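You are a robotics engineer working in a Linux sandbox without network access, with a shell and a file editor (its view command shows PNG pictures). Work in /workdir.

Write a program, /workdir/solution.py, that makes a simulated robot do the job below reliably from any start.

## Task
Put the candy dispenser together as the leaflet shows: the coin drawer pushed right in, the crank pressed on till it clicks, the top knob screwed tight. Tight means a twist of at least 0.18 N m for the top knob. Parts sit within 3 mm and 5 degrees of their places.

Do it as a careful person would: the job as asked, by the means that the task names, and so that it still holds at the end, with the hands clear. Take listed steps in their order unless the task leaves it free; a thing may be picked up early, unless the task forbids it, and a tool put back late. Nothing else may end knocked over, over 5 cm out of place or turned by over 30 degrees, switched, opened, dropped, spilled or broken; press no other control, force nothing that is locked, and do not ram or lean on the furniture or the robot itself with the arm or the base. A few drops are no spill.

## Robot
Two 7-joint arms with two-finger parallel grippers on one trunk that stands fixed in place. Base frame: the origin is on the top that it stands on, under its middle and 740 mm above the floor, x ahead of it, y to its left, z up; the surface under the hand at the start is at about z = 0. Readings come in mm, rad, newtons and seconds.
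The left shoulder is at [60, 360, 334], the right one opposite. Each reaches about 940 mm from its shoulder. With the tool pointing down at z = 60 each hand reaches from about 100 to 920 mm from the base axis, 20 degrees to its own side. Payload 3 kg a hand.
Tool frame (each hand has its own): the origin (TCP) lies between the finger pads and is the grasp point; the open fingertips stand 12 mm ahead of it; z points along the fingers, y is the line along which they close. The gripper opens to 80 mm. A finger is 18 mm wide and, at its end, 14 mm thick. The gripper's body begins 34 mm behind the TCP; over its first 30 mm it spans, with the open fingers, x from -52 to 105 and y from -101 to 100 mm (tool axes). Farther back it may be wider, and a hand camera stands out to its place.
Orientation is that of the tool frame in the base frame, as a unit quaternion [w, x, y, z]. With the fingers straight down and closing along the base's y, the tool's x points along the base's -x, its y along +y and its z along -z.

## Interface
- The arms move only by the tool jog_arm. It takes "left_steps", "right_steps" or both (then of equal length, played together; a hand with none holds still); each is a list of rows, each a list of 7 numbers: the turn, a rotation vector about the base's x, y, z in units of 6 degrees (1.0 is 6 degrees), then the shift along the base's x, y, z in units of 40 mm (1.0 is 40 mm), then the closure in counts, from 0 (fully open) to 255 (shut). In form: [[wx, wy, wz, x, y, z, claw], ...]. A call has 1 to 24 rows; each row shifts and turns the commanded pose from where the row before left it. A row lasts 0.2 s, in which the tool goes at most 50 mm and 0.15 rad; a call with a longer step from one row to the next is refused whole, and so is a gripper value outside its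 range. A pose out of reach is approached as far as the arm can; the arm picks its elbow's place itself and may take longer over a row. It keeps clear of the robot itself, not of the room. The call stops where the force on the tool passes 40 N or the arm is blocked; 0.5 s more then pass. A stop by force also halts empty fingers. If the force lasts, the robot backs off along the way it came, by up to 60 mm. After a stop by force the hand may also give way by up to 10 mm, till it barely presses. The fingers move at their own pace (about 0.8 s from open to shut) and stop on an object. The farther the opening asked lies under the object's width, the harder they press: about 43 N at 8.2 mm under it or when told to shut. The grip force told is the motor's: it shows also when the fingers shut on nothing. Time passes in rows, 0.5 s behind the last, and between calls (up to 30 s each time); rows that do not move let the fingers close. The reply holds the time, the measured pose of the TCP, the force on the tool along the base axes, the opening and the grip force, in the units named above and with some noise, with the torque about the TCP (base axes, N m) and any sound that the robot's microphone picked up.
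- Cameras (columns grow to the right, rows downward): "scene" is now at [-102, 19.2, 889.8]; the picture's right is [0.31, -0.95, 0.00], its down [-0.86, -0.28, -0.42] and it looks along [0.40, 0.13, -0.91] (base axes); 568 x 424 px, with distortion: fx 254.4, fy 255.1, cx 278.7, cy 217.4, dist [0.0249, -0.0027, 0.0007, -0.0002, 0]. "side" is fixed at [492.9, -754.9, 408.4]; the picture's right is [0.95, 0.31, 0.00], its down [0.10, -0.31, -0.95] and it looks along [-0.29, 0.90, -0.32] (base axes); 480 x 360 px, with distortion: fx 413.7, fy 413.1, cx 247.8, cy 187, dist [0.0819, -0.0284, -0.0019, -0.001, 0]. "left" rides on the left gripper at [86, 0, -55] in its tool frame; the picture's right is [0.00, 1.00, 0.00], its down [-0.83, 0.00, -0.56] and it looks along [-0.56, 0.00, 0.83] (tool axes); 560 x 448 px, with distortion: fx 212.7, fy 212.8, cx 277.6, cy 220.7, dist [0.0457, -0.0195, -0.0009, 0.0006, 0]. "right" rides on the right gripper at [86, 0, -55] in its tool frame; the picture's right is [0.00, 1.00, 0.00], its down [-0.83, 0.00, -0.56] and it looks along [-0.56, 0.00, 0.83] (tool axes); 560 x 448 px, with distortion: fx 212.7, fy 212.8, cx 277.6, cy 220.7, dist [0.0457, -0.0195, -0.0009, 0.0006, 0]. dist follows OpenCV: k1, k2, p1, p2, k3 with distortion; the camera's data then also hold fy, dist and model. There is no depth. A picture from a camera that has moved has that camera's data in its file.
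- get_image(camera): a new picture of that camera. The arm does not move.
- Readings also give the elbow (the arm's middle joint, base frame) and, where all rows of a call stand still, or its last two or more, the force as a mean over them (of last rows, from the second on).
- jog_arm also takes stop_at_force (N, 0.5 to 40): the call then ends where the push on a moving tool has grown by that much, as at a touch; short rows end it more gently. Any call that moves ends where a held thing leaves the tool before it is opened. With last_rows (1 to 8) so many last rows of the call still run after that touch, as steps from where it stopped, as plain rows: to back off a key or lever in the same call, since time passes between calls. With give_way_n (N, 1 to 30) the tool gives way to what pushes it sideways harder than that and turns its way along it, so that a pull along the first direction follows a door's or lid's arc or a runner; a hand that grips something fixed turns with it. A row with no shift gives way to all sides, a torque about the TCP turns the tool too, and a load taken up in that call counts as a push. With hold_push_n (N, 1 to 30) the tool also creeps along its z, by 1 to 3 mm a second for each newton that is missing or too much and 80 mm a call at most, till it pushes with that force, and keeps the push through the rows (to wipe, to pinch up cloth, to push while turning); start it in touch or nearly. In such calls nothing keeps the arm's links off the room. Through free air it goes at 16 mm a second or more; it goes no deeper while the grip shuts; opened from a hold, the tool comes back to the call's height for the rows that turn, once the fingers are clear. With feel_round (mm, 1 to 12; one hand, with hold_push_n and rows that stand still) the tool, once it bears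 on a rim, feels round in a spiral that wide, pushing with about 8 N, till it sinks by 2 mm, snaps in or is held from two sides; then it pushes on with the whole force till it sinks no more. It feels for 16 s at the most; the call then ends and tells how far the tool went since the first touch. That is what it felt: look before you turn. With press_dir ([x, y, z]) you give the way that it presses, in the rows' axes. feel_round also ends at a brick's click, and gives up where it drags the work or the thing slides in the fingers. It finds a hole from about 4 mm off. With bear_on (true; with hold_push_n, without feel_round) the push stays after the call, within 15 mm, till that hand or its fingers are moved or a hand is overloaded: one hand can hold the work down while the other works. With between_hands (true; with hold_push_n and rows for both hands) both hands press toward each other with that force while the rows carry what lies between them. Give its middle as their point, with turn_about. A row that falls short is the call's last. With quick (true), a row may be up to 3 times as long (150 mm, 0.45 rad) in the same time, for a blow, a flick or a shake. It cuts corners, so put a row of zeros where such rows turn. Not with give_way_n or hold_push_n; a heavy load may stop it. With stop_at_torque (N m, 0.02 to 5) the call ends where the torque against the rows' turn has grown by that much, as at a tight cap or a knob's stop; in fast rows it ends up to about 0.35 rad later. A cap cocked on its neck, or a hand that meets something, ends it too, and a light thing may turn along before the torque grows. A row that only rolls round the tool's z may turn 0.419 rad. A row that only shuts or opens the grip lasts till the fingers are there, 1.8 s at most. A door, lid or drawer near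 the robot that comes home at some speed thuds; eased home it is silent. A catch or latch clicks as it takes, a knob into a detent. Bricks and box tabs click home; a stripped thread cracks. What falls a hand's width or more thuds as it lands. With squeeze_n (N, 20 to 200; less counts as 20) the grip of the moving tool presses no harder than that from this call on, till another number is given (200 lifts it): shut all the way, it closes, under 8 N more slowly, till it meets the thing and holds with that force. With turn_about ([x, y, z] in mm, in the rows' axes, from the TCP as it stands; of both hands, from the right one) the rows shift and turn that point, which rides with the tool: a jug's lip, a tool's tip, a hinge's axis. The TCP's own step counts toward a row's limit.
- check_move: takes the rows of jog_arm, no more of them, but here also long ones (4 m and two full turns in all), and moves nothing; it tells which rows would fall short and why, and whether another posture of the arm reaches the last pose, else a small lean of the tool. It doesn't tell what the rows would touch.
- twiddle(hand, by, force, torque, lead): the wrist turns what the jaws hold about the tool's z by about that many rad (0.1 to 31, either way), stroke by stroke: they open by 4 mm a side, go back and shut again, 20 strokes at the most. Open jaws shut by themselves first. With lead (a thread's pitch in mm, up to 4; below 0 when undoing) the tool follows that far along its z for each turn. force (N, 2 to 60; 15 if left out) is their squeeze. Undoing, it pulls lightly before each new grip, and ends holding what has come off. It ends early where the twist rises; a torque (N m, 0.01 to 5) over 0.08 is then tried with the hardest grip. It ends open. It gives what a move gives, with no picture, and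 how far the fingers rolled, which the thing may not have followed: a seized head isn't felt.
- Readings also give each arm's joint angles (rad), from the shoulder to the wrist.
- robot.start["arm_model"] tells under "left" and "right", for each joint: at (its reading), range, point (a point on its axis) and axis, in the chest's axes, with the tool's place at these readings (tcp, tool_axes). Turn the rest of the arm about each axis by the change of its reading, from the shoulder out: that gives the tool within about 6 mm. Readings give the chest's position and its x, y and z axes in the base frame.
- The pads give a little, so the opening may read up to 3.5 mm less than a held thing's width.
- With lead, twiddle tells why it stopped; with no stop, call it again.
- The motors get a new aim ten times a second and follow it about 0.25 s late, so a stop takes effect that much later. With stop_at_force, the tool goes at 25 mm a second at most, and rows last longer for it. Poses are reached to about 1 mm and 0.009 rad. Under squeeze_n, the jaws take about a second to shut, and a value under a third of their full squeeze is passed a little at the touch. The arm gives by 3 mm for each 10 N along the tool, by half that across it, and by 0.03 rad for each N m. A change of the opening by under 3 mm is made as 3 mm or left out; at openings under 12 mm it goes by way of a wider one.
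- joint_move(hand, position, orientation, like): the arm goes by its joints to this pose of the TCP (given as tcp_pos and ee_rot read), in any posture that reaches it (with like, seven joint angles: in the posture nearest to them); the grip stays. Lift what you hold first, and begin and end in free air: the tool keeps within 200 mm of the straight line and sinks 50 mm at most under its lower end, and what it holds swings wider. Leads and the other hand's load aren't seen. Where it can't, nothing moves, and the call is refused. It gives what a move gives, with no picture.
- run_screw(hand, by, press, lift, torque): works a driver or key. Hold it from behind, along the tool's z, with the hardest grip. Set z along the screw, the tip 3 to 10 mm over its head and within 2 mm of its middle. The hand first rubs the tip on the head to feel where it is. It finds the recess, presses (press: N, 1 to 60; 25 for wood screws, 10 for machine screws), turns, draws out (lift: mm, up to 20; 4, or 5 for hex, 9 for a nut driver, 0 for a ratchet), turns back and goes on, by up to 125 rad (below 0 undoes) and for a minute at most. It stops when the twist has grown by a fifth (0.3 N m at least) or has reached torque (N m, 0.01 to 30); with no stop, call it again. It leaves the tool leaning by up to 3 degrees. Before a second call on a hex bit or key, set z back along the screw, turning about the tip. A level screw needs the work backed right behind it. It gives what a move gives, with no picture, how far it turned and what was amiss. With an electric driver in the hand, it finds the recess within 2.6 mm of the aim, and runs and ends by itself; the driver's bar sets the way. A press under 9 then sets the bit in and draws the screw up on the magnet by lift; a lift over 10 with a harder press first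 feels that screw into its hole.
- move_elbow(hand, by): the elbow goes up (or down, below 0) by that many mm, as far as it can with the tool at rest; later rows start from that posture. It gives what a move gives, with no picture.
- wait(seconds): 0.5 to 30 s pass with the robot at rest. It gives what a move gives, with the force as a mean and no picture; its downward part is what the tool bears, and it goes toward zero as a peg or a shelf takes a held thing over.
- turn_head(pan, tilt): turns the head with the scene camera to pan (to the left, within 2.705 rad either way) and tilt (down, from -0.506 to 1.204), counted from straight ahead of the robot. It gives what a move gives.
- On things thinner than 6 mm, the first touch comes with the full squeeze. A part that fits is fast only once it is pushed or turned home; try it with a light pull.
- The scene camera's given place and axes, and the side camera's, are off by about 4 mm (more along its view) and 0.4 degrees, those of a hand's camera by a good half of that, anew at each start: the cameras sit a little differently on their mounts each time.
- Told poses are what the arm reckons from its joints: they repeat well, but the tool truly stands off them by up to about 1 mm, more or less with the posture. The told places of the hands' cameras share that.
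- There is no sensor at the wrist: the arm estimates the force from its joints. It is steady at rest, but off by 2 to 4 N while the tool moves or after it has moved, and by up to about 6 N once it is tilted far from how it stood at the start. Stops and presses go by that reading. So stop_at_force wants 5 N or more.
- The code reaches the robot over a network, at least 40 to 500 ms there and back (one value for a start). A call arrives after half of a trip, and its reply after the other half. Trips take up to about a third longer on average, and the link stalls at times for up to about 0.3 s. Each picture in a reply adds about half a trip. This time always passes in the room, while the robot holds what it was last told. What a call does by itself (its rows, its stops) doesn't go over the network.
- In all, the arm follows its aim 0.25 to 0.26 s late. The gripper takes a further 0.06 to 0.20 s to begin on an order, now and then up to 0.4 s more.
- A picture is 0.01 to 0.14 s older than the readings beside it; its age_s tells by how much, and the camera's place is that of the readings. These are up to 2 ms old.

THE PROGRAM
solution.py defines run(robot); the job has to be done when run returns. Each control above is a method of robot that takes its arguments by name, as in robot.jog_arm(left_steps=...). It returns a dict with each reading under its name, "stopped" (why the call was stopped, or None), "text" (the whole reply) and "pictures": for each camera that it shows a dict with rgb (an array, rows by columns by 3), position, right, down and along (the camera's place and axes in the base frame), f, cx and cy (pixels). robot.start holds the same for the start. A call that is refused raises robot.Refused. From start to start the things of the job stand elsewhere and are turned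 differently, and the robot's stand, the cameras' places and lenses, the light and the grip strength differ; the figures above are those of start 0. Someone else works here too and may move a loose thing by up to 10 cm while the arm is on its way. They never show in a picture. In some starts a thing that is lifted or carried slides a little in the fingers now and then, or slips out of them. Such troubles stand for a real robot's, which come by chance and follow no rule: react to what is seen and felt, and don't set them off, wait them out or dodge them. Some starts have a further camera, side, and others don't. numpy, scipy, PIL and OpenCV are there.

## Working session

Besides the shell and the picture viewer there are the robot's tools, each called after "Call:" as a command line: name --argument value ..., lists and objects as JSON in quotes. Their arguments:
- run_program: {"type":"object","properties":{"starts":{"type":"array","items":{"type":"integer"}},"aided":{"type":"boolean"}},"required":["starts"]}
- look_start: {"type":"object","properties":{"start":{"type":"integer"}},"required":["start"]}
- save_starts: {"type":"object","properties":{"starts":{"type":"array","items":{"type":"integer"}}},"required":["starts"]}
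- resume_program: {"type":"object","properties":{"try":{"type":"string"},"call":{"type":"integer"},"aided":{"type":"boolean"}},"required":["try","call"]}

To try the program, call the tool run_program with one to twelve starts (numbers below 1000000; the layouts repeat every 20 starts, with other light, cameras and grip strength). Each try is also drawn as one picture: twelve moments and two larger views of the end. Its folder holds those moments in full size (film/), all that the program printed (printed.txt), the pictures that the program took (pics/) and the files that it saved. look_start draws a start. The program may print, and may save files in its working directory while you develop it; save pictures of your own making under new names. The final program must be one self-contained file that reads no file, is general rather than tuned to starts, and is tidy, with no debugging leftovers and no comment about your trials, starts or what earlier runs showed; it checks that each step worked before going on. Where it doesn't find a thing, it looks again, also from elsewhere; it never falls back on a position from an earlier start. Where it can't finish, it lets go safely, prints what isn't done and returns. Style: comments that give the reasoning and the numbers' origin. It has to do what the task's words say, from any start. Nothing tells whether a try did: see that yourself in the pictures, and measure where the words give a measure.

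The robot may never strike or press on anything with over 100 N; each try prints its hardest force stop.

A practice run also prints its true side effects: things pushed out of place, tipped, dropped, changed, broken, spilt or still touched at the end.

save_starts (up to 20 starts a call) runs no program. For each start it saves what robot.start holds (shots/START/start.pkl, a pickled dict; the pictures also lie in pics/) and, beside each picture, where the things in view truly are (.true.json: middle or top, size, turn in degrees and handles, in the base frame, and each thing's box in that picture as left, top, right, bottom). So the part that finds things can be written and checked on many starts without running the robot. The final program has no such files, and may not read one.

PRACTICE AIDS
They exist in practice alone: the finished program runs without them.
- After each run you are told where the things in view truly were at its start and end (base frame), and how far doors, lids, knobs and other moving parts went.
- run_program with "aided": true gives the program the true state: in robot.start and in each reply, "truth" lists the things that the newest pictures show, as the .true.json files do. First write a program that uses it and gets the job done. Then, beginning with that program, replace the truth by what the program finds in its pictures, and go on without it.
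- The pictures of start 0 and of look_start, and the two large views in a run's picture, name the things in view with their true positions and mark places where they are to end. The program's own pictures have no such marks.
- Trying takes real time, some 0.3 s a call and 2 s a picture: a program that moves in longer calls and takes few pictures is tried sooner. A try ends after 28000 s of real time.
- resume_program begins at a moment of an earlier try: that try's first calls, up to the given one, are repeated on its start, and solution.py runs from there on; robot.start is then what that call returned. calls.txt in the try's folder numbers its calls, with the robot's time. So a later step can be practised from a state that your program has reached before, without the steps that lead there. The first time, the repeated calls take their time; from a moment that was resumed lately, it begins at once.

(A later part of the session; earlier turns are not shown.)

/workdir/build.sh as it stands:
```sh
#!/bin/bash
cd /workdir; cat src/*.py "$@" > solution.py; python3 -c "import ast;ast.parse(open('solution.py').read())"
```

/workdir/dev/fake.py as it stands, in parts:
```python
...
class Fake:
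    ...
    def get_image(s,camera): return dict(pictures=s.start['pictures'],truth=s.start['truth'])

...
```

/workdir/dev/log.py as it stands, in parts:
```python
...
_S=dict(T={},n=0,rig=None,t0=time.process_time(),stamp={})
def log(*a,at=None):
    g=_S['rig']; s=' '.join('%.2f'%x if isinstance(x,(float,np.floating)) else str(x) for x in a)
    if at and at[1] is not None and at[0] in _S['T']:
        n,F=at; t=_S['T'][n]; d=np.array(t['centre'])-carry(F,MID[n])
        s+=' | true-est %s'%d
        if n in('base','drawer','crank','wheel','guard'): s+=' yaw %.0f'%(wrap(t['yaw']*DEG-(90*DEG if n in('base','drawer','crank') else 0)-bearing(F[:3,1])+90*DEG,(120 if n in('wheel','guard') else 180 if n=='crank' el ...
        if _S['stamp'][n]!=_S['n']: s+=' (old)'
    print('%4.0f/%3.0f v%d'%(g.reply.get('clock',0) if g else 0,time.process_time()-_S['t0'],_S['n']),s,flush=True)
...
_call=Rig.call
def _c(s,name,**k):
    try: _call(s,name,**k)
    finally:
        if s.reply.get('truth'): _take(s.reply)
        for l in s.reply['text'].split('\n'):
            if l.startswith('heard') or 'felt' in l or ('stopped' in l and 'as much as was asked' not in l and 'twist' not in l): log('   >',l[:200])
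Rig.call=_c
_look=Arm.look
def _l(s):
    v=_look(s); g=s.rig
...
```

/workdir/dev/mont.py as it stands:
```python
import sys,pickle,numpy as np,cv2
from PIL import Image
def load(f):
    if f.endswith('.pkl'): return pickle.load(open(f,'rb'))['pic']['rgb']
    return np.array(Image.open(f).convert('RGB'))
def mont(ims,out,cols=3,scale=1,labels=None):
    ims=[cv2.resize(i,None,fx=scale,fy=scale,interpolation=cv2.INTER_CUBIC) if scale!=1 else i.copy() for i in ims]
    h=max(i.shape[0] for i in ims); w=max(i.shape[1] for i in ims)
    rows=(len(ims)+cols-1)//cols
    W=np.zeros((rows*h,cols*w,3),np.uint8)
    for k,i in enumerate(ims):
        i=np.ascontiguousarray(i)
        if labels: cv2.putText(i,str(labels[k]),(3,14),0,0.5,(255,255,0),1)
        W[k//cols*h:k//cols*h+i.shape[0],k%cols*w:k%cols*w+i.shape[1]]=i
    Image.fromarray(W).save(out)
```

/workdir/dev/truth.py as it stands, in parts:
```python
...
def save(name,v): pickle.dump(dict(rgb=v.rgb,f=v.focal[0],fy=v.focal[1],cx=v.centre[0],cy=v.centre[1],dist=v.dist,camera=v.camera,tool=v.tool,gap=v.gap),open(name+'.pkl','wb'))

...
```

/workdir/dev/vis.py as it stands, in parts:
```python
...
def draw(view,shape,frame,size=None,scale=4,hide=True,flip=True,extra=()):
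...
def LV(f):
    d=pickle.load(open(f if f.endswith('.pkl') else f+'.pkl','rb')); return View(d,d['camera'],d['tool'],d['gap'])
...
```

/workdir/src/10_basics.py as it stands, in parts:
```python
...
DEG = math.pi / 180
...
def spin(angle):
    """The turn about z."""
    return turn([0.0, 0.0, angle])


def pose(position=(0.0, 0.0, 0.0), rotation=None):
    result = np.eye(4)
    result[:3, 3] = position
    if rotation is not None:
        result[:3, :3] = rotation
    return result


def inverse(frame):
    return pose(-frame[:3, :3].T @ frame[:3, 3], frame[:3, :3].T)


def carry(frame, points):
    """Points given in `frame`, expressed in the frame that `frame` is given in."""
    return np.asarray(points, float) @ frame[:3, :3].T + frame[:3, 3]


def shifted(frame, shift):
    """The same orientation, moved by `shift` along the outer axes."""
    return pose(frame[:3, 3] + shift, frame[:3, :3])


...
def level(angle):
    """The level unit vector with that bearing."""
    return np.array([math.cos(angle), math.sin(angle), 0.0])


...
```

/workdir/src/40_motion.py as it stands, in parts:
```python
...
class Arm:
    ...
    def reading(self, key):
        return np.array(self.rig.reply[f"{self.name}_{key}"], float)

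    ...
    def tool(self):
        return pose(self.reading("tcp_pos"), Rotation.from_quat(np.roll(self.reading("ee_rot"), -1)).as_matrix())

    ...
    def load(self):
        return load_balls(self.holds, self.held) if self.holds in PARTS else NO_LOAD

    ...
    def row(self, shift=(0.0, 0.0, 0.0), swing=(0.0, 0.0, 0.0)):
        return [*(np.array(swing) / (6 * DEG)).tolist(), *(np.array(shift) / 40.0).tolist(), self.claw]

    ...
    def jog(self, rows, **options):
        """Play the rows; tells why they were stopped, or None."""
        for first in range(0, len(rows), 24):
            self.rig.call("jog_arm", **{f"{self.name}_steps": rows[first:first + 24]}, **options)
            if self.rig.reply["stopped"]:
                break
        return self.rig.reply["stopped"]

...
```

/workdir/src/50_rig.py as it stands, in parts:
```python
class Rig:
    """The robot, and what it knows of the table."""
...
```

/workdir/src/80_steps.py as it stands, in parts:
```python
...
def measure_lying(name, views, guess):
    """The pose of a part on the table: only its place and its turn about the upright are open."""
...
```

View /tmp/a.png

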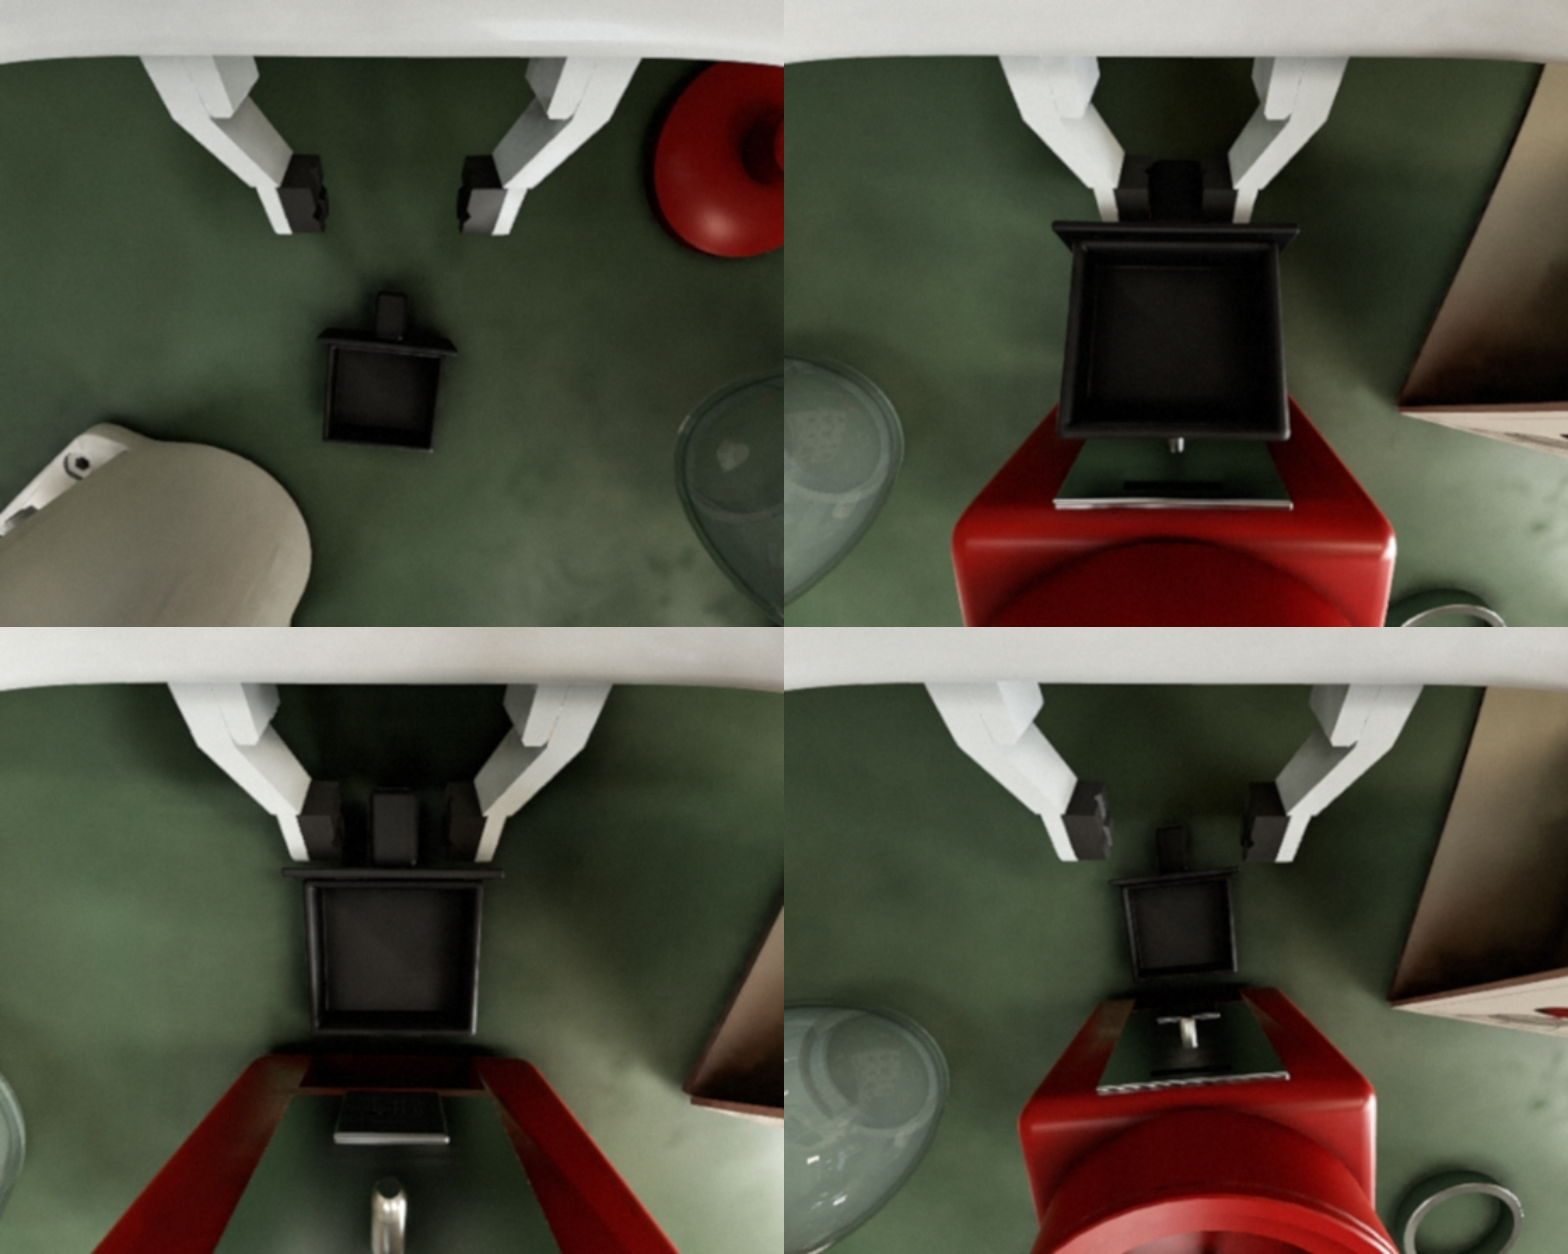

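```bash
cd /workdir && python3 - <<'E'
s=open('dev/log.py').read()
s=s.replace("""    try: _call(s,name,**k)
    finally:
""","""    try: _call(s,name,**k)
    finally:
        with open('full.txt','a') as f:
            h=k.get('hand') or ('left' if 'left_steps' in k else 'right'); r=s.reply
            rows=k.get(h+'_steps'); o={a:b for a,b in k.items() if not a.endswith('_steps') and a not in('like','orientation','position','hand')}
            f.write('%.1f v%d %s %s %s %s | pos %s F %s M %s gap %s | %s\\n'%(r.get('clock',0),_S['n'],name,h,'' if rows is None else '%d rows d=%s claw %.0f'%(len(rows),np.sum(rows,0)[3:6]*40,rows[-1][6]),o or '',r.get(h+'_tcp_pos'),r.get(h+'_wrist_force'),r.get(h+'_moment'),r.get(h+'_finger_gap'),r.get('stopped') or ''))
""")
open('dev/log.py','w').write(s)
E
cat > dev/e20.py <<'E'

def run(robot):
    rig=Rig(robot); a=rig.arms[0]
    print(robot.start['text'][:1500])
    print([ (t['name'],t['centre'],t['yaw']) for t in robot.start.get('truth',[])])
    for k in range(6):
        a.jog([a.row((0,0,-0.5))]+[a.row()]*3); print(a.tool[:3,3],a.force,a.reading('moment'),a.gap,rig.reply['stopped'])
    for k in range(3):
        a.jog([a.row((0,0,1.5))]+[a.row()]*3); print(a.tool[:3,3],a.force,a.reading('moment'),a.gap,rig.reply['stopped'])
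    robot.get_image(camera='side') if 'side' in robot.start.get('pictures',{}) else None
    robot.get_image(camera='scene')
E
./build.sh dev/log.py dev/e20.py; python3 - <<'E'
import pickle
d=pickle.load(open('/workdir/runs/026_start116/v012.pkl','rb')); print(d['T'].get('leaflet'), d['places']['leaflet'])
E
```

```text
{'name': 'leaflet', 'centre': [573.0, -251.0, 133.0], 'size': [420.0, 193.0, 265.0], 'yaw': -89.0, 'tilt': 0, 'foot_top_z': [0.0, 265.0]} [[-2.22044605e-16  1.00000000e+00  0.00000000e+00  5.70000000e+02]
 [-1.00000000e+00 -2.22044605e-16  0.00000000e+00 -2.49000000e+02]
 [ 0.00000000e+00  0.00000000e+00  1.00000000e+00  0.00000000e+00]
 [ 0.00000000e+00  0.00000000e+00  0.00000000e+00  1.00000000e+00]]
```

Call:
resume_program --try "026_start116" --call 71 --aided true

```text
start 116: the program ran to its end; ended at 149 s after 10 calls; force stops 0; side effects: none; picture: runs/027_start116/film.png
truly, at the start (base frame, mm): candy dispenser base middle [409.0, 64.0, 134.0], turned -22.0 degrees; dispensing wheel middle [164.0, -57.0, 11.0], turned 81.0 degrees; guard plate middle [331.0, -354.0, 9.0], turned 158.0 degrees; globe gasket middle [238.0, 99.0, 5.0], turned -83.0 degrees; dispenser globe middle [373.0, 261.0, 53.0], turned -82.0 degrees; top ring middle [330.0, -136.0, 6.0], turned 21.0 degrees; dispenser dome middle [421.0, 406.0, 14.0], turned -62.0 degrees; coin drawer middle [222.0, 404.0, 11.0], turned 144.0 degrees; dispenser crank middle [108.0, -170.0, 9.0], turned -55.0 degrees; top knob middle [251.0, -43.0, 13.0], turned -52.0 degrees; leaflet middle [573.0, -251.0, 133.0], turned -89.0 degrees
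truly, at the end (base frame, mm): candy dispenser base middle [410.0, 65.0, 134.0], turned 106.0 degrees; dispensing wheel middle [164.0, -57.0, 11.0], turned 81.0 degrees; guard plate middle [331.0, -354.0, 9.0], turned 158.0 degrees; globe gasket middle [238.0, 99.0, 5.0], turned -83.0 degrees; dispenser globe middle [373.0, 261.0, 53.0], turned -82.0 degrees; top ring middle [330.0, -136.0, 6.0], turned 21.0 degrees; dispenser dome middle [421.0, 406.0, 14.0], turned -62.0 degrees; coin drawer middle [511.0, 94.0, 11.0], turned 106.0 degrees; dispenser crank middle [108.0, -170.0, 9.0], turned -55.0 degrees; top knob middle [251.0, -43.0, 13.0], turned -52.0 degrees; leaflet middle [573.0, -251.0, 133.0], turned -89.0 degrees
clock: 136.9
left_tcp_pos: [542.4, 103.8, 18.9]
left_ee_rot: [-0.38, -0.131, 0.914, -0.055]
left_wrist_force: [0.7, -0.9, 1.3]
left_mean force: [0.7, -0.82, 1.49]
left_moment: [0.2, -0.01, -0.04]
left_finger_gap: 33.1
left_grip_force: 0.1
left_joint angles: [0.616, 0.902, -0.328, 1.6, 0.672, 1.461, 0.244]
left_elbow: [317.2, 209.9, 468.9]
right_tcp_pos: [290.8, -640.0, 470.0]
right_ee_rot: [0.002, 0.423, 0.906, 0.001]
right_wrist_force: [0.6, -0.6, 0.5]
right_mean force: [0.63, -0.69, 0.59]
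right_moment: [0.12, -0.01, 0.03]
right_finger_gap: 23.8
right_grip_force: 0.0
right_joint angles: [-1.112, -0.632, 0.169, 2.306, 0.103, 1.459, -0.112]
right_elbow: [18.9, -244.9, 637.0]
left joints allow a turn about the tool's z of: [4.712, -1.92]
chest position: [-0.1, -0.2, 334.0]
chest axes: [[1.0, 0.0, 0.0], [0.0, 1.0, 0.0], [0.0, 0.0, 1.0]]
head pan, tilt: [0.14, 1.11]
[('candy dispenser base', [410.0, 65.0, 134.0], 106.0), ('dispensing wheel', [164.0, -57.0, 11.0], 81.0), ('guard plate', [331.0, -354.0, 9.0], 158.0), ('globe gasket', [238.0, 99.0, 5.0], -83.0), ('dispenser globe', [373.0, 261.0, 53.0], -82.0), ('top ring', [330.0, -136.0, 6.0], 21.0), ('dispenser dome', [421.0, 406.0, 14.0], -62.0), ('coin drawer', [512.0, 95.0, 11.0], 106.0), ('dispenser crank', [108.0, -170.0, 9.0], -55.0), ('top knob', [251.0, -43.0, 13.0], -52.0), ('leaflet', [573.0, -251.0, 133.0], -89.0)]
[540.8 103.4  15. ] [ 0.2  0.4 13.9] [ 0.5 -0.1  0. ] 33.1 None
[540.8 103.4  15. ] [ 0.3  0.4 13.8] [ 0.5 -0.1 -0. ] 33.1 None
[540.8 103.4  15. ] [ 0.   0.7 16.3] [ 0.5 -0.1  0. ] 33.1 None
[540.8 103.4  15. ] [ 0.   0.7 16.2] [ 0.5 -0.1  0. ] 33.1 None
[540.9 103.4  15. ] [-0.9  1.2 19.4] [ 0.5 -0.1  0. ] 33.1 None
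[540.9 103.4  15. ] [-1.   1.3 19.3] [ 0.5 -0.1  0. ] 33.1 None
[540.8 103.4  15. ] [ 0.   0.7 16.4] [ 0.5 -0.1  0. ] 33.1 None
[540.8 103.4  15. ] [ 0.9  0.2 13.4] [ 0.5 -0.1  0. ] 33.1 None
[540.8 103.5  15. ] [ 3.4 -0.9  6.6] [ 0.3 -0.2 -0. ] 33.1 None
```

```bash
cd /workdir && cat src/20_edges.py | sed -n 1,364p
```

```text
# ---------------------------------------------------------------------------
# Measuring in pictures: a model's edges are laid on the picture and pulled onto it
# ---------------------------------------------------------------------------

# How red, green and blue change from the inner side of an edge to its outer side.
DARK = (0.33, 0.34, 0.33)      # a dark thing on lighter ground
LIGHT = (-0.33, -0.34, -0.33)
BLACK = (-0.5, 1.3, -0.5)      # black plastic on the green table, and not its own glossy rims
RED = (-0.5, 0.5, 0.0)
YELLOW = (-0.4, -0.1, 0.5)
METAL = (-0.9, 0.8, -0.2)      # a face that mirrors the room, beside the green of the table
GREY = (-1.7, 2.1, -0.55)      # the same by hue alone, where highlights would mislead
ANY = (0.0, 0.0, 0.0)          # a change of any kind


class Edges:
    """Sample points on a thing's edges, in its own frame.

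    `out` points from the inner side across the edge. `faces` holds the normals
    of the two faces that meet there. An outline edge counts only where just one
    of them is turned to the camera, a crease wherever one is.
    """

    FIELDS = ("point", "along", "out", "colour", "faces", "crease")

    def __init__(self, point, along, out, colour, faces, crease):
        count = len(point)
        self.point = np.asarray(point, float)
        self.along, self.out, self.colour = (
            np.broadcast_to(np.asarray(item, float), (count, 3)) for item in (along, out, colour))
        self.faces = np.broadcast_to(np.asarray(faces, float), (count, 2, 3))
        self.crease = np.broadcast_to(crease, (count,))

    def __add__(self, other):
        return Edges(*(np.concatenate([getattr(self, name), getattr(other, name)]) for name in self.FIELDS))

    def only(self, keep):
        return Edges(*(getattr(self, name)[keep] for name in self.FIELDS))

    def placed(self, frame):
        rotation = frame[:3, :3].T
        return Edges(carry(frame, self.point), self.along @ rotation, self.out @ rotation,
                     self.colour, self.faces @ rotation, self.crease)

    def facing(self, eye):
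        """Those that show from `eye`; outline edges get the `out` that leaves the thing."""
        lit = np.einsum("nfk,nk->nf", self.faces, eye - self.point) > 0
        outline = lit[:, 0] != lit[:, 1]
        out = np.where(self.crease[:, None], self.out, self.faces.sum(1))
        edges = Edges(self.point, self.along, out, self.colour, self.faces, self.crease)
        return edges.only(np.where(self.crease, lit.any(1), outline))


def join(parts):
    parts = list(parts)
    return sum(parts[1:], parts[0])


def line(start, end, face, out, colour, crease=True, step=2.0):
    """A straight edge of the face with normal `face`, whose neighbour has the normal `out`."""
    start, end = np.asarray(start, float), np.asarray(end, float)
    count = max(2, round(np.linalg.norm(end - start) / step))
    share = (np.arange(count)[:, None] + 0.5) / count
    faces = (face, face) if crease else (face, out)
    return Edges(start + share * (end - start), unit(end - start), out, colour, faces, crease)


def circle(radius, z, colour, crease=True, inner=False, top=True, span=(0.0, 2 * math.pi), step=3.0):
    """The rim of a level face round the z axis; `inner` if the face lies outside it."""
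    count = max(round((span[1] - span[0]) * radius / step), round((span[1] - span[0]) * 2.5), 2)
    angle = span[0] + (span[1] - span[0]) * (np.arange(count) + 0.5) / count
    radial = np.stack([np.cos(angle), np.sin(angle), 0 * angle], 1)
    out = -radial if inner else radial
    face = np.broadcast_to(UP if top else -UP, out.shape)
    return Edges(radius * radial + z * UP, np.cross(UP, radial), out, colour,
                 np.stack([face, face if crease else out], 1), crease)


def box_outline(low, high, colour, trim=1.0):
    """The twelve edges of a box, as outline edges, without their last `trim` mm."""
    axes, bounds, parts = np.eye(3), np.array([low, high], float), []
    for k in range(3):
        i, j = (k + 1) % 3, (k + 2) % 3
        for a in (0, 1):
            for b in (0, 1):
                foot = axes[i] * bounds[a, i] + axes[j] * bounds[b, j]
                parts.append(line(foot + axes[k] * (low[k] + trim), foot + axes[k] * (high[k] - trim),
                                  axes[i] * (2 * a - 1), axes[j] * (2 * b - 1), colour, crease=False))
    return join(parts)


def swell(edges, eye, radius):
    """The outline that shows once these outline edges are rounded with that radius."""
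    normal = unit(np.cross(edges.along, eye - edges.point))
    normal *= np.where((normal * edges.out).sum(1) < 0, -1.0, 1.0)[:, None]
    return Edges(edges.point + radius * normal, edges.along, normal, edges.colour, edges.faces, edges.crease)


def rounded_box(low, high, radius, eye, colour):
    core = box_outline(np.array(low) + radius, np.array(high) - radius, colour, trim=0.0)
    return swell(core.facing(eye), eye, radius)


def shaft(start, end, radius, eye, colour, step=2.0):
    """The two sides of a cylinder."""
    across = unit(np.cross(np.subtract(end, start), eye - start))
    return join(swell(line(start, end, across, side * across, colour, step=step), eye, radius) for side in (-1, 1))


def ball(centre, radius, eye, colour, count=90):
    """The outline of a sphere."""
    way = unit(eye - centre)
    near = min(radius / np.linalg.norm(eye - centre), 0.99)
    first = unit(np.cross(way, np.eye(3)[np.argmin(np.abs(way))]))
    angle = np.linspace(0.0, 2 * math.pi, count, endpoint=False)[:, None]
    out = np.cos(angle) * first + np.sin(angle) * np.cross(way, first)
    return Edges(centre + radius * (near * way + math.sqrt(1 - near ** 2) * out), np.cross(way, out), out,
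                 colour, (way, way), True)


def sheen(core, radius, span, eye, up):
    """Where chrome, rounded about the edges `core`, turns from mirroring the room to mirroring the table.

    Its true outline cannot be seen: that mirrors the very green that lies behind it.
    """
    angle = np.linspace(0.0, span, 25)[None, :, None]
    normal = np.cos(angle) * core.faces[:, :1] + np.sin(angle) * core.faces[:, 1:]
    sight = unit(eye - core.point)
    seen = np.maximum((normal * sight[:, None]).sum(2), 0.0)
    rise = 2 * seen * (normal @ up) - (sight @ up)[:, None] + 0.08   # of the mirrored ray, over the table's edge
    row, k = np.nonzero((rise[:, :-1] > 0) != (rise[:, 1:] > 0))
    onward = normal[row, k + 1] - normal[row, k]
    border = unit(normal[row, k] + onward * (rise[row, k] / (rise[row, k] - rise[row, k + 1]))[:, None])
    return Edges(core.point[row] + radius * border, core.along[row], unit(onward) * np.sign(rise[row, k])[:, None],
                 GREY, np.stack([border, border], 1), True)


def panel(corners, face, colour, step=2.0):
    """The border of a convex flat patch, without the last millimetre at its corners."""
    corners, parts = np.array(corners, float), []
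    for start, end in zip(corners, np.roll(corners, -1, 0)):
        along = unit(end - start)
        out = np.cross(along, face)
        out *= np.sign(out @ (start - corners.mean(0)))
        parts.append(line(start + along, end - along, face, out, colour, step=step))
    return join(parts)


def behind_box(points, eye, low, high):
    """Which of the points a box hides from `eye`."""
    way = eye - points
    way = np.where(np.abs(way) < 1e-9, 1e-9, way)
    first, second = (np.asarray(low) - points) / way, (np.asarray(high) - points) / way
    enter, leave = np.minimum(first, second).max(1), np.maximum(first, second).min(1)
    return (enter < leave) & (leave > 0.01) & (enter < 1)


def behind_drum(points, eye, radius, bottom, top):
    """Which of the points an upright cylinder round the z axis hides from `eye`."""
    way = eye - points
    rise = np.where(np.abs(way[:, 2]) < 1e-9, 1e-9, way[:, 2])
    ends = np.stack([(bottom - points[:, 2]) / rise, (top - points[:, 2]) / rise])
    enter, leave = np.maximum(ends.min(0), 0.01), np.minimum(ends.max(0), 1.0)
    nearest = -(points[:, :2] * way[:, :2]).sum(1) / np.maximum((way[:, :2] ** 2).sum(1), 1e-9)
    share = np.clip(nearest, enter, leave)
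    return (enter < leave) & (np.linalg.norm(points[:, :2] + share[:, None] * way[:, :2], axis=1) < radius)


def behind_balls(points, eye, balls):
    """Which of the points any of the balls (rows of x, y, z, radius) hides from `eye`."""
    way, to_ball = points - eye, balls[:, :3] - eye
    along, square = way @ to_ball.T, (way ** 2).sum(1)[:, None]
    share = np.clip(along / square, 0.0, 1.0)
    return (share * (share * square - 2 * along) + (to_ball ** 2).sum(1) < balls[:, 3] ** 2).any(1)


class View:
    """A picture with its lens and the pose of its camera (x right, y down, z ahead)."""

    def __init__(self, picture, camera, tool=None, gap=None):
        self.rgb = picture["rgb"]
        self.smooth = cv2.GaussianBlur(self.rgb.astype(np.float32), (0, 0), 0.6)
        self.focal = np.array([picture["f"], picture.get("fy", picture["f"])])
        self.centre = np.array([picture["cx"], picture["cy"]])
        self.dist = np.array(picture.get("dist", [0.0] * 5), float)
        self.camera, self.tool, self.gap = camera, tool, gap
        self.blocked = []   # further things in the way: functions of (points, eye)

    @property
    def eye(self):
        return self.camera[:3, 3]

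    def pixels(self, points):
        """Where the points show; far outside the picture for those beside or behind the camera."""
        local = (np.asarray(points, float) - self.eye) @ self.camera[:3, :3]
        depth = np.maximum(local[..., 2], 1e-3)
        x, y = local[..., 0] / depth, local[..., 1] / depth
        square = np.minimum(x * x + y * y, 3.2)   # the lens's polynomial holds only to the corners
        k1, k2, p1, p2, k3 = self.dist
        gain = 1 + square * (k1 + square * (k2 + square * k3))
        flat = np.stack([x * gain + 2 * p1 * x * y + p2 * (square + 2 * x * x),
                         y * gain + p1 * (square + 2 * y * y) + 2 * p2 * x * y], -1)
        return np.clip(flat * self.focal + self.centre, -2e4, 2e4)

    def inside(self, pixels, border=3):
        height, width = self.rgb.shape[:2]
        return ((pixels >= border) & (pixels < [width - border, height - border])).all(-1)

    def sample(self, pixels, image=None):
        grid = np.asarray(pixels, np.float32)
        return cv2.remap(self.smooth if image is None else image, grid[..., 0], grid[..., 1],
                         cv2.INTER_LINEAR, borderMode=cv2.BORDER_REPLICATE)

    def hidden(self, points, margin=1.0):
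        """Which of the points lie behind the camera's own hand or another known thing."""
        result = np.zeros(len(points), bool)
        if self.tool is not None:
            to_tool = inverse(self.tool)
            local, eye = carry(to_tool, points), carry(to_tool, self.eye)
            for low, high in hand_boxes(self.gap):
                result |= behind_box(local, eye, low - margin, high + margin)
        for blocks in self.blocked:
            result |= blocks(points, self.eye)
        return result

    def past(self, balls):
        """The same view, with these balls in the way as well."""
        view = copy.copy(self)
        view.blocked = self.blocked + [lambda points, eye: behind_balls(points, eye, balls)]
        return view

    def normals(self, edges):
        """The pixels of the edge points, and the unit vectors across the edges there, outwards."""
        pixels = self.pixels(edges.point)
        along = unit(self.pixels(edges.point + 0.1 * edges.along) - pixels)
        across = np.stack([along[:, 1], -along[:, 0]], 1)
        outward = ((self.pixels(edges.point + 0.1 * edges.out) - pixels) * across).sum(1)
        return pixels, across * np.where(outward < 0, -1.0, 1.0)[:, None]

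    def find_edges(self, pixels, across, colour, reach):
        """For each point, how many pixels off the edge lies (within `reach`), and its contrast."""
        steps = np.arange(-reach - 1.0, reach + 1.01, 0.5)
        along = across[:, ::-1] * [1.0, -1.0]
        grid = pixels[:, None] + steps[None, :, None] * across[:, None]
        profile = sum(self.sample(grid + side * along[:, None]) for side in (-1.0, 0.0, 1.0)) / 3
        slope = profile[:, 2:] - profile[:, :-2]
        strength = np.where(colour.any(1)[:, None], np.einsum("nsk,nk->ns", slope, colour),
                            np.linalg.norm(slope, axis=2) / math.sqrt(3))
        middle = strength[:, 1:-1]
        peak = (middle >= strength[:, :-2]) & (middle >= strength[:, 2:])
        # Of two edges of like contrast, the nearer one is taken.
        best = np.argmax(np.where(peak, middle, 0.0) * (1 - 0.5 * (steps[2:-2] / reach) ** 2), 1)
        rows = np.arange(len(pixels))
        before, top, after = (strength[rows, best + k] for k in range(3))
        vertex = 0.25 * (before - after) / np.minimum(before - 2 * top + after, -1e-6)
        return steps[best + 2] + np.clip(vertex, -0.5, 0.5), np.where(peak[rows, best], np.maximum(top, 0), 0.0)


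class Fit:
    """A fitted pose. `support` is the share of the edge points in view that lie on an edge."""

    def __init__(self, frame, support, count):
        self.frame, self.support, self.count = frame, support, count


def fit(views, shape, guess, spread, reach=(6, 4, 2.5, 1.5, 1.5), faint=6.0):
    """The pose near `guess` at which the edges of `shape` lie best on those in the views.

    shape(eye, up) gives the edges that show from a point, both in the thing's own frame.
    `spread` is how far the guess may be off: three shifts and three turns along its
    own axes, 0 for what is known. `reach` is the width of the search in each round,
    in pixels, and `faint` the contrast below which an edge counts for less.
    """
    spread = np.maximum(np.asarray(spread, float), 1e-6)
    change, support, count = np.zeros(6), 0.0, 0
    for width in reach:
        frame = nudged(guess, change)
        slopes, offsets, trust = [], [], []
        for view in views:
            local = shape(carry(inverse(frame), view.eye), frame[2, :3])
            edges = local.placed(frame)
            keep = view.inside(view.pixels(edges.point)) & ~view.hidden(edges.point)
            if not keep.any():
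                continue
            local, edges = local.only(keep), edges.only(keep)
            pixels, across = view.normals(edges)
            offset, contrast = view.find_edges(pixels, across, edges.colour, width)
            moves = [view.pixels(carry(nudged(guess, change + 1e-3 * step), local.point)) - pixels
                     for step in np.eye(6)]
            slopes.append(np.stack([(move * across).sum(1) / 1e-3 for move in moves], 1))
            offsets.append(offset)
            trust.append(np.minimum(contrast / faint, 1.0) ** 2)
        if not slopes:
            return Fit(frame, 0.0, 0)
        slopes, offsets, trust = np.concatenate(slopes), np.concatenate(offsets), np.concatenate(trust)
        step = np.zeros(6)
        for scale in np.geomspace(width, max(width / 5, 0.35), 6):
            # Neighbouring points share their errors, so each counts as good to a pixel only.
            weight = trust / (1 + ((offsets - slopes @ step) / scale) ** 2) ** 2
            step = np.linalg.solve((slopes.T * weight) @ slopes + np.diag(spread ** -2.0),
                                   (slopes.T * weight) @ offsets - change / spread ** 2)
        change += step
        support = float(np.mean(trust * (np.abs(offsets - slopes @ step) < 0.8)))
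        count = len(offsets)
    return Fit(nudged(guess, change), support, count)


def best_fit(views, shape, guess, spread, apart_by=3.0, **options):
    """The best of several fits that begin round the guess: a small thing's edges are easily mistaken."""
    starts = [np.zeros(3)] + [apart_by * level(k * 60 * DEG) for k in range(6)]
    return max((fit(views, shape, shifted(guess, start), spread, **options) for start in starts),
               key=lambda found: found.support)


# ---------------------------------------------------------------------------
# The hand's own shape, and where its camera truly sits
# ---------------------------------------------------------------------------

# The hand camera in the tool frame, as the robot tells it on average.
MOUNT = pose([85.6, 0.0, -54.6], np.array([[0.0, -0.8273, -0.5618], [1.0, 0.0, 0.0], [0.0, -0.5618, 0.8273]]))


def hand_boxes(gap):
    """The body and the fingers as they show to the hand's camera: boxes in the tool frame."""
    boxes = [(np.array([-21.0, -102.0, -100.0]), np.array([21.0, 102.0, -34.0]))]
    for inner, outer, back, front in ((0.0, 15.0, -6.0, 10.5), (8.0, 21.0, -14.0, -6.0), (12.0, 27.0, -34.0, -14.0)):
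        for side in (-1, 1):
            near, far = sorted((side * (gap / 2 + inner), side * (gap / 2 + outer)))
            boxes.append((np.array([-9.0, near, back]), np.array([9.0, far, front])))
    return boxes


def finger_edges(gap):
    """The edges of both fingers that face the camera, as measured in pictures of the hand."""
    parts = []
    for side in (-1, 1):
        def edge(start, end, out, colour, step):
            start, end = ((x, side * (gap / 2 + y), z) for x, y, z in (start, end))
            return line(start, end, (1.0, 0.0, 0.0), unit([out[0], side * out[1], out[2]]), colour, step=step)

        parts += [
            edge((8.8, 9.5, -3.9), (8.8, 9.5, 8.6), (0, 1, 0), DARK, 0.5),       # black pad against white finger
            edge((8.8, 14.6, -3.9), (8.8, 14.6, 8.6), (0, 1, 0), ANY, 1.0),      # the finger's outer side
            edge((8.8, 2.0, 10.03), (8.8, 8.0, 10.03), (0, 0, 1), DARK, 0.5),    # the pad's end
            edge((8.8, 10.5, 10.14), (8.8, 13.5, 10.14), (0, 0, 1), ANY, 0.5),   # the finger's end
            edge((7.5, 8.49, -5.03), (-7.5, 8.49, -5.03), (0, 1, -1), DARK, 0.7),   # the pad's back
            edge((9.0, 16.9, -6.94), (10.3, 24.84, -20.89), (0, 1, 1), ANY, 1.0),   # the slant above it
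            edge((10.5, 25.42, -23.44), (10.5, 25.42, -29.44), (0, 1, 0), ANY, 1.0),
        ]
    return join(parts)


def true_mount(picture, gap):
    """The camera's pose in the tool frame, from where the open fingers show in its picture.

    The told mount is off by a few mm, which is more than the parts' play.
    """
    view, edges = View(picture, MOUNT), finger_edges(gap)
    fits = [fit([view], lambda eye, up: edges, pose([0.0, y, z]), [2, 2, 2, 0.004, 0.004, 0.004], faint=15.0)
            for y in (-2.5, 0.0, 2.5) for z in (-2.5, 0.0, 2.5)]
    best = max(fits, key=lambda found: found.support)
    return Fit(inverse(best.frame) @ MOUNT, best.support, best.count)
```

```bash
cd /workdir && cat src/25_shapes.py
```

```text
# ---------------------------------------------------------------------------
# The parts, as measured in close pictures
# ---------------------------------------------------------------------------

# The base's frame stands on the table under the rod, with x to its front. A round part's
# stands in the middle of its underside, the drawer's at the foot of the back of its front
# plate and the crank's in the mouth of its hub; in the last two, x points to the handle.

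AHEAD, ASIDE = np.eye(3)[:2]
BODY = np.array([[-55.8, -56.0, 3.2], [56.0, 56.0, 99.6]])
ROD_TOP = 268.0
DRAWER_BOXES = (((-54.2, -29.0, 0.0), (0.0, 29.0, 18.0), 1.2),     # tray: corners and the edges' radius
                ((0.0, -33.9, 0.0), (3.0, 33.9, 22.0), 0.8),       # front plate
                ((1.0, -7.5, 0.4), (26.6, 7.5, 18.1), 1.9))        # handle
CRANK_BAR = np.array([[14.5, -23.0, -6.4], [28.0, 23.0, 6.4]])
ON_END = pose(rotation=turn([0.0, math.pi / 2, 0.0]))              # lays a shape's z along x


def opposite(colour):
    return tuple(-np.array(colour))


def beyond(edges, eye):
    """Points far behind the ground just outside the edges: an outline shows only where these do."""
    return edges.point + 1.5 * unit(edges.out) + 400.0 * unit(edges.point - eye)


def front_panel(x, half, bottom, top, colour):
    return panel([(x, -half, bottom), (x, half, bottom), (x, half, top), (x, -half, top)], AHEAD, colour)


def front_edges(eye, up):
    """The base's chrome plate with its coin slot, and the sides of the drawer's slot."""
    sides = [line((56.0, side * 30.0, 9.0), (56.0, side * 30.0, 26.0), AHEAD, side * ASIDE, DARK) for side in (-1, 1)]
    return join([front_panel(57.7, 30.0, 33.7, 94.1, opposite(RED)), front_panel(57.7, 13.0, 87.1, 90.0, DARK),
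                 *sides]).facing(eye)


def rod_edges(eye, up, bottom=232.0):
    return shaft(bottom * UP, 265.0 * UP, 2.8, eye, ANY, step=1.5)


def square_edges(eye, up):
    """What is the same on all four sides of the base: its body, its collar and the rod."""
    body = rounded_box(*BODY, 7.4, eye, RED)
    collar = circle(52.9, 124.8, RED, crease=False).facing(eye) + shaft(103 * UP, 123 * UP, 52.9, eye, RED)
    return join([body.only(~behind_drum(beyond(body, eye), eye, 53.0, 100.0, 125.0)),
                 collar.only(~behind_box(beyond(collar, eye), eye, *BODY)),
                 circle(40.1, 121.8, LIGHT, inner=True).facing(eye), shaft(140 * UP, 265 * UP, 2.8, eye, ANY, step=5.0)])


def base_edges(eye, up):
    return square_edges(eye, up) + front_edges(eye, up)


def drawer_edges(eye, up):
    """It is black, so only its outline shows."""
    parts = []
    for box in DRAWER_BOXES:
        edges = rounded_box(*box, eye, BLACK)
        ground = beyond(edges, eye)
        covered = [behind_box(ground, eye, *other[:2]) for other in DRAWER_BOXES if other is not box]
        parts.append(edges.only(~np.any(covered, 0)))
    return join(parts)


def crank_edges(eye, up):
    bar = sheen(box_outline(CRANK_BAR[0] + 3.2, CRANK_BAR[1] - 3.2, GREY, trim=0.0), 3.2, math.pi / 2, eye, up)
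    bar = bar.only((np.abs(bar.point[:, 1]) > 10.0) | (bar.point[:, 0] > 17.5))
    hub = sheen(line(2 * AHEAD, 12.5 * AHEAD, -UP, ASIDE, GREY, crease=False, step=1.5), 9.0, 2 * math.pi, eye, up)
    rim = circle(9.0, 0.0, GREY, step=1.5).placed(ON_END)
    sight = unit(eye - rim.point)
    bright = 2 * np.maximum((rim.out * sight).sum(1), 0.0) * (rim.out @ up) > sight @ up + 0.05
    hub += Edges(rim.point, rim.along, -AHEAD, GREY, rim.faces, True).only(bright)
    return bar + hub.only(~behind_box(hub.point, eye, CRANK_BAR[0] + 0.5, CRANK_BAR[1] - 0.5))


def spoked_edges(eye, colour, thickness, half_window, height):
    """A disc with three windows, the first of them along x, and a hub with a bore."""
    parts = [circle(39.5, thickness, colour, crease=False), circle(39.5, 0.0, colour, crease=False, top=False)]
    for middle in np.arange(3) * 120 * DEG:
        span = (middle - half_window + 0.05, middle + half_window - 0.05)
        parts.append(circle(34.8, thickness, colour, inner=True, span=span, step=2.0))
        for side in (-1, 1):
            spoke = level(middle + side * half_window)
            parts.append(line(13.0 * spoke + thickness * UP, 33.8 * spoke + thickness * UP,
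                              UP, side * np.cross(spoke, UP), colour))
    disc = join(parts).facing(eye)
    hub = circle(10.9, height, LIGHT) + circle(3.2, height, LIGHT, inner=True)
    return disc.only(~behind_drum(disc.point, eye, 12.0, 0.0, height)) + hub.facing(eye)


def wheel_edges(eye, up):
    return spoked_edges(eye, LIGHT, 9.2, 27.5 * DEG, 21.8)


def guard_edges(eye, up):
    return spoked_edges(eye, YELLOW, 2.4, 41.5 * DEG, 17.9)


def gasket_edges(eye, up):
    return join(circle(radius, z, DARK, crease=False, inner=radius < 45, top=z > 0)
                for radius in (40.9, 48.1) for z in (0.0, 9.4)).facing(eye)


def globe_edges(eye, up):
    """Clear plastic shows a dark outline, and pale rings where its neck and its foot are seen end on."""
    sphere = ball(47.2 * UP, 61.1, eye, DARK)
    rings = [circle(radius, z, LIGHT, inner=inner)
             for radius, z, inner in ((32.8, 105.0, False), (30.4, 105.0, True), (43.9, 9.2, False), (37.0, 9.2, True))]
    return join([sphere.only((sphere.point[:, 2] > 12.0) & (sphere.point[:, 2] < 88.0)), *rings])


def ring_edges(eye, up):
    return (circle(40.7, 10.6, METAL) + circle(34.5, 11.0, METAL, inner=True)).facing(eye)


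def dome_edges(eye, up):
    rim = circle(45.7, 5.6, RED)
    rim = rim.only(~behind_drum(rim.point, eye, 14.5, 0.0, 28.0) & ~behind_drum(rim.point, eye, 30.0, 0.0, 12.0))
    return (rim + circle(13.5, 28.0, ANY) + circle(3.35, 28.0, LIGHT, inner=True)).facing(eye)


def knob_edges(eye, up):
    return (circle(13.1, 21.6, METAL, step=1.5) + circle(13.1, 10.8, ANY, crease=False, top=False, step=1.5)
            ).facing(eye) + shaft(11.8 * UP, 20.6 * UP, 13.1, eye, ANY, step=1.5)


def hoop_balls(radius, z, size):
    return [(*(radius * level(angle))[:2], z, size) for angle in np.arange(10) * 36 * DEG]


def spins(count):
    return [pose(rotation=spin(2 * math.pi * k / count)) for k in range(count)]


class Part:
    """`balls` cover it, `twins` are the turns that leave it the same, `seat` is its pose on the base."""

    def __init__(self, title, edges, balls, twins, seat):
        self.title, self.edges, self.twins, self.seat = title, edges, twins, seat
        self.balls = np.array(balls, float)


# In the order of the leaflet. It shows the wheel and the guard with a window to the side.
PARTS = {
    "drawer": Part("coin drawer", drawer_edges,
                   [(x, y, 9, 13) for x in (-45, -27, -8) for y in (-22, 0, 22)] + [(17, 0, 9, 12)],
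                   spins(1), pose([56.4, 0.0, 9.0])),
    "crank": Part("crank", crank_edges, [(21, -16, 0, 10), (21, 0, 0, 10), (21, 16, 0, 10), (7, 0, 0, 11)],
                  [pose(), pose(rotation=turn(math.pi * AHEAD))], pose([58.0, 0.0, 72.0])),
    "wheel": Part("dispensing wheel", wheel_edges, hoop_balls(30, 5, 11) + [(0, 0, 11, 15)],
                  spins(3), pose(100.0 * UP, spin(90 * DEG))),
    "guard": Part("guard plate", guard_edges, hoop_balls(30, 2, 11) + [(0, 0, 9, 14)],
                  spins(3), pose(122.0 * UP, spin(90 * DEG))),
    "gasket": Part("globe gasket", gasket_edges, hoop_balls(41, 5, 9), spins(24), pose(122.0 * UP)),
    "globe": Part("globe", globe_edges, [(0, 0, 47, 61)], spins(24), pose(126.5 * UP)),
    "ring": Part("top ring", ring_edges, hoop_balls(35, 5, 8), spins(24), pose(224.5 * UP)),
    "dome": Part("dome", dome_edges, hoop_balls(34, 5, 12) + [(0, 0, 14, 18)], spins(24), pose(231.0 * UP)),
    "knob": Part("top knob", knob_edges, [(0, 0, 13, 16)], spins(24), pose(259.0 * UP)),
}
```

```bash
cd /workdir && cat > /tmp/a.py <<'E'
exec(open('/workdir/dev/vis.py').read())
import time
def tpose(d,name):
    t=d['T'][name]; F=pose(rotation=spin((t['yaw']-90)*DEG)); return shifted(F,np.array(t['centre'])-carry(F,[-14,0,11]))
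ims=[]
for n in (9,12,15,18):
    f='/workdir/runs/026_start116/v%03d.pkl'%n
    v=LV(f); d=pickle.load(open(f,'rb')); F=tpose(d,'drawer'); F[2,3]=0
    r=measure_lying('drawer',[v],F); print(n,r.support,r.count,(inverse(F)@r.frame)[:3,3], [round(measure_lying('drawer',[v],shifted(F,60*level(a))).support,2) for a in np.arange(6)*1.05])
    im=draw(v,drawer_edges,r.frame,size=760); ims.append((255*(im/255.)**0.55).astype(np.uint8))
from PIL import Image
Image.fromarray(np.vstack([np.hstack(ims[:2]),np.hstack(ims[2:])])).save('/tmp/a.png')
E
python3 /tmp/a.py
```

```text
9 0.40186452960289937 170 [-1.16  0.08 -0.  ] [0.01, 0.07, 0.01, 0.01, 0.04, 0.01]
12 0.2082575001013427 155 [0.75 0.61 0.  ] [0.16, 0.05, 0.11, 0.07, 0.04, 0.03]
15 0.22993020753004917 159 [-1.82  1.18 -0.  ] [0.03, 0.01, 0.04, 0.18, 0.07, 0.01]
18 0.1600925547344522 157 [-1.31  1.52 -0.  ] [0.01, 0.01, 0.05, 0.18, 0.02, 0.01]
```

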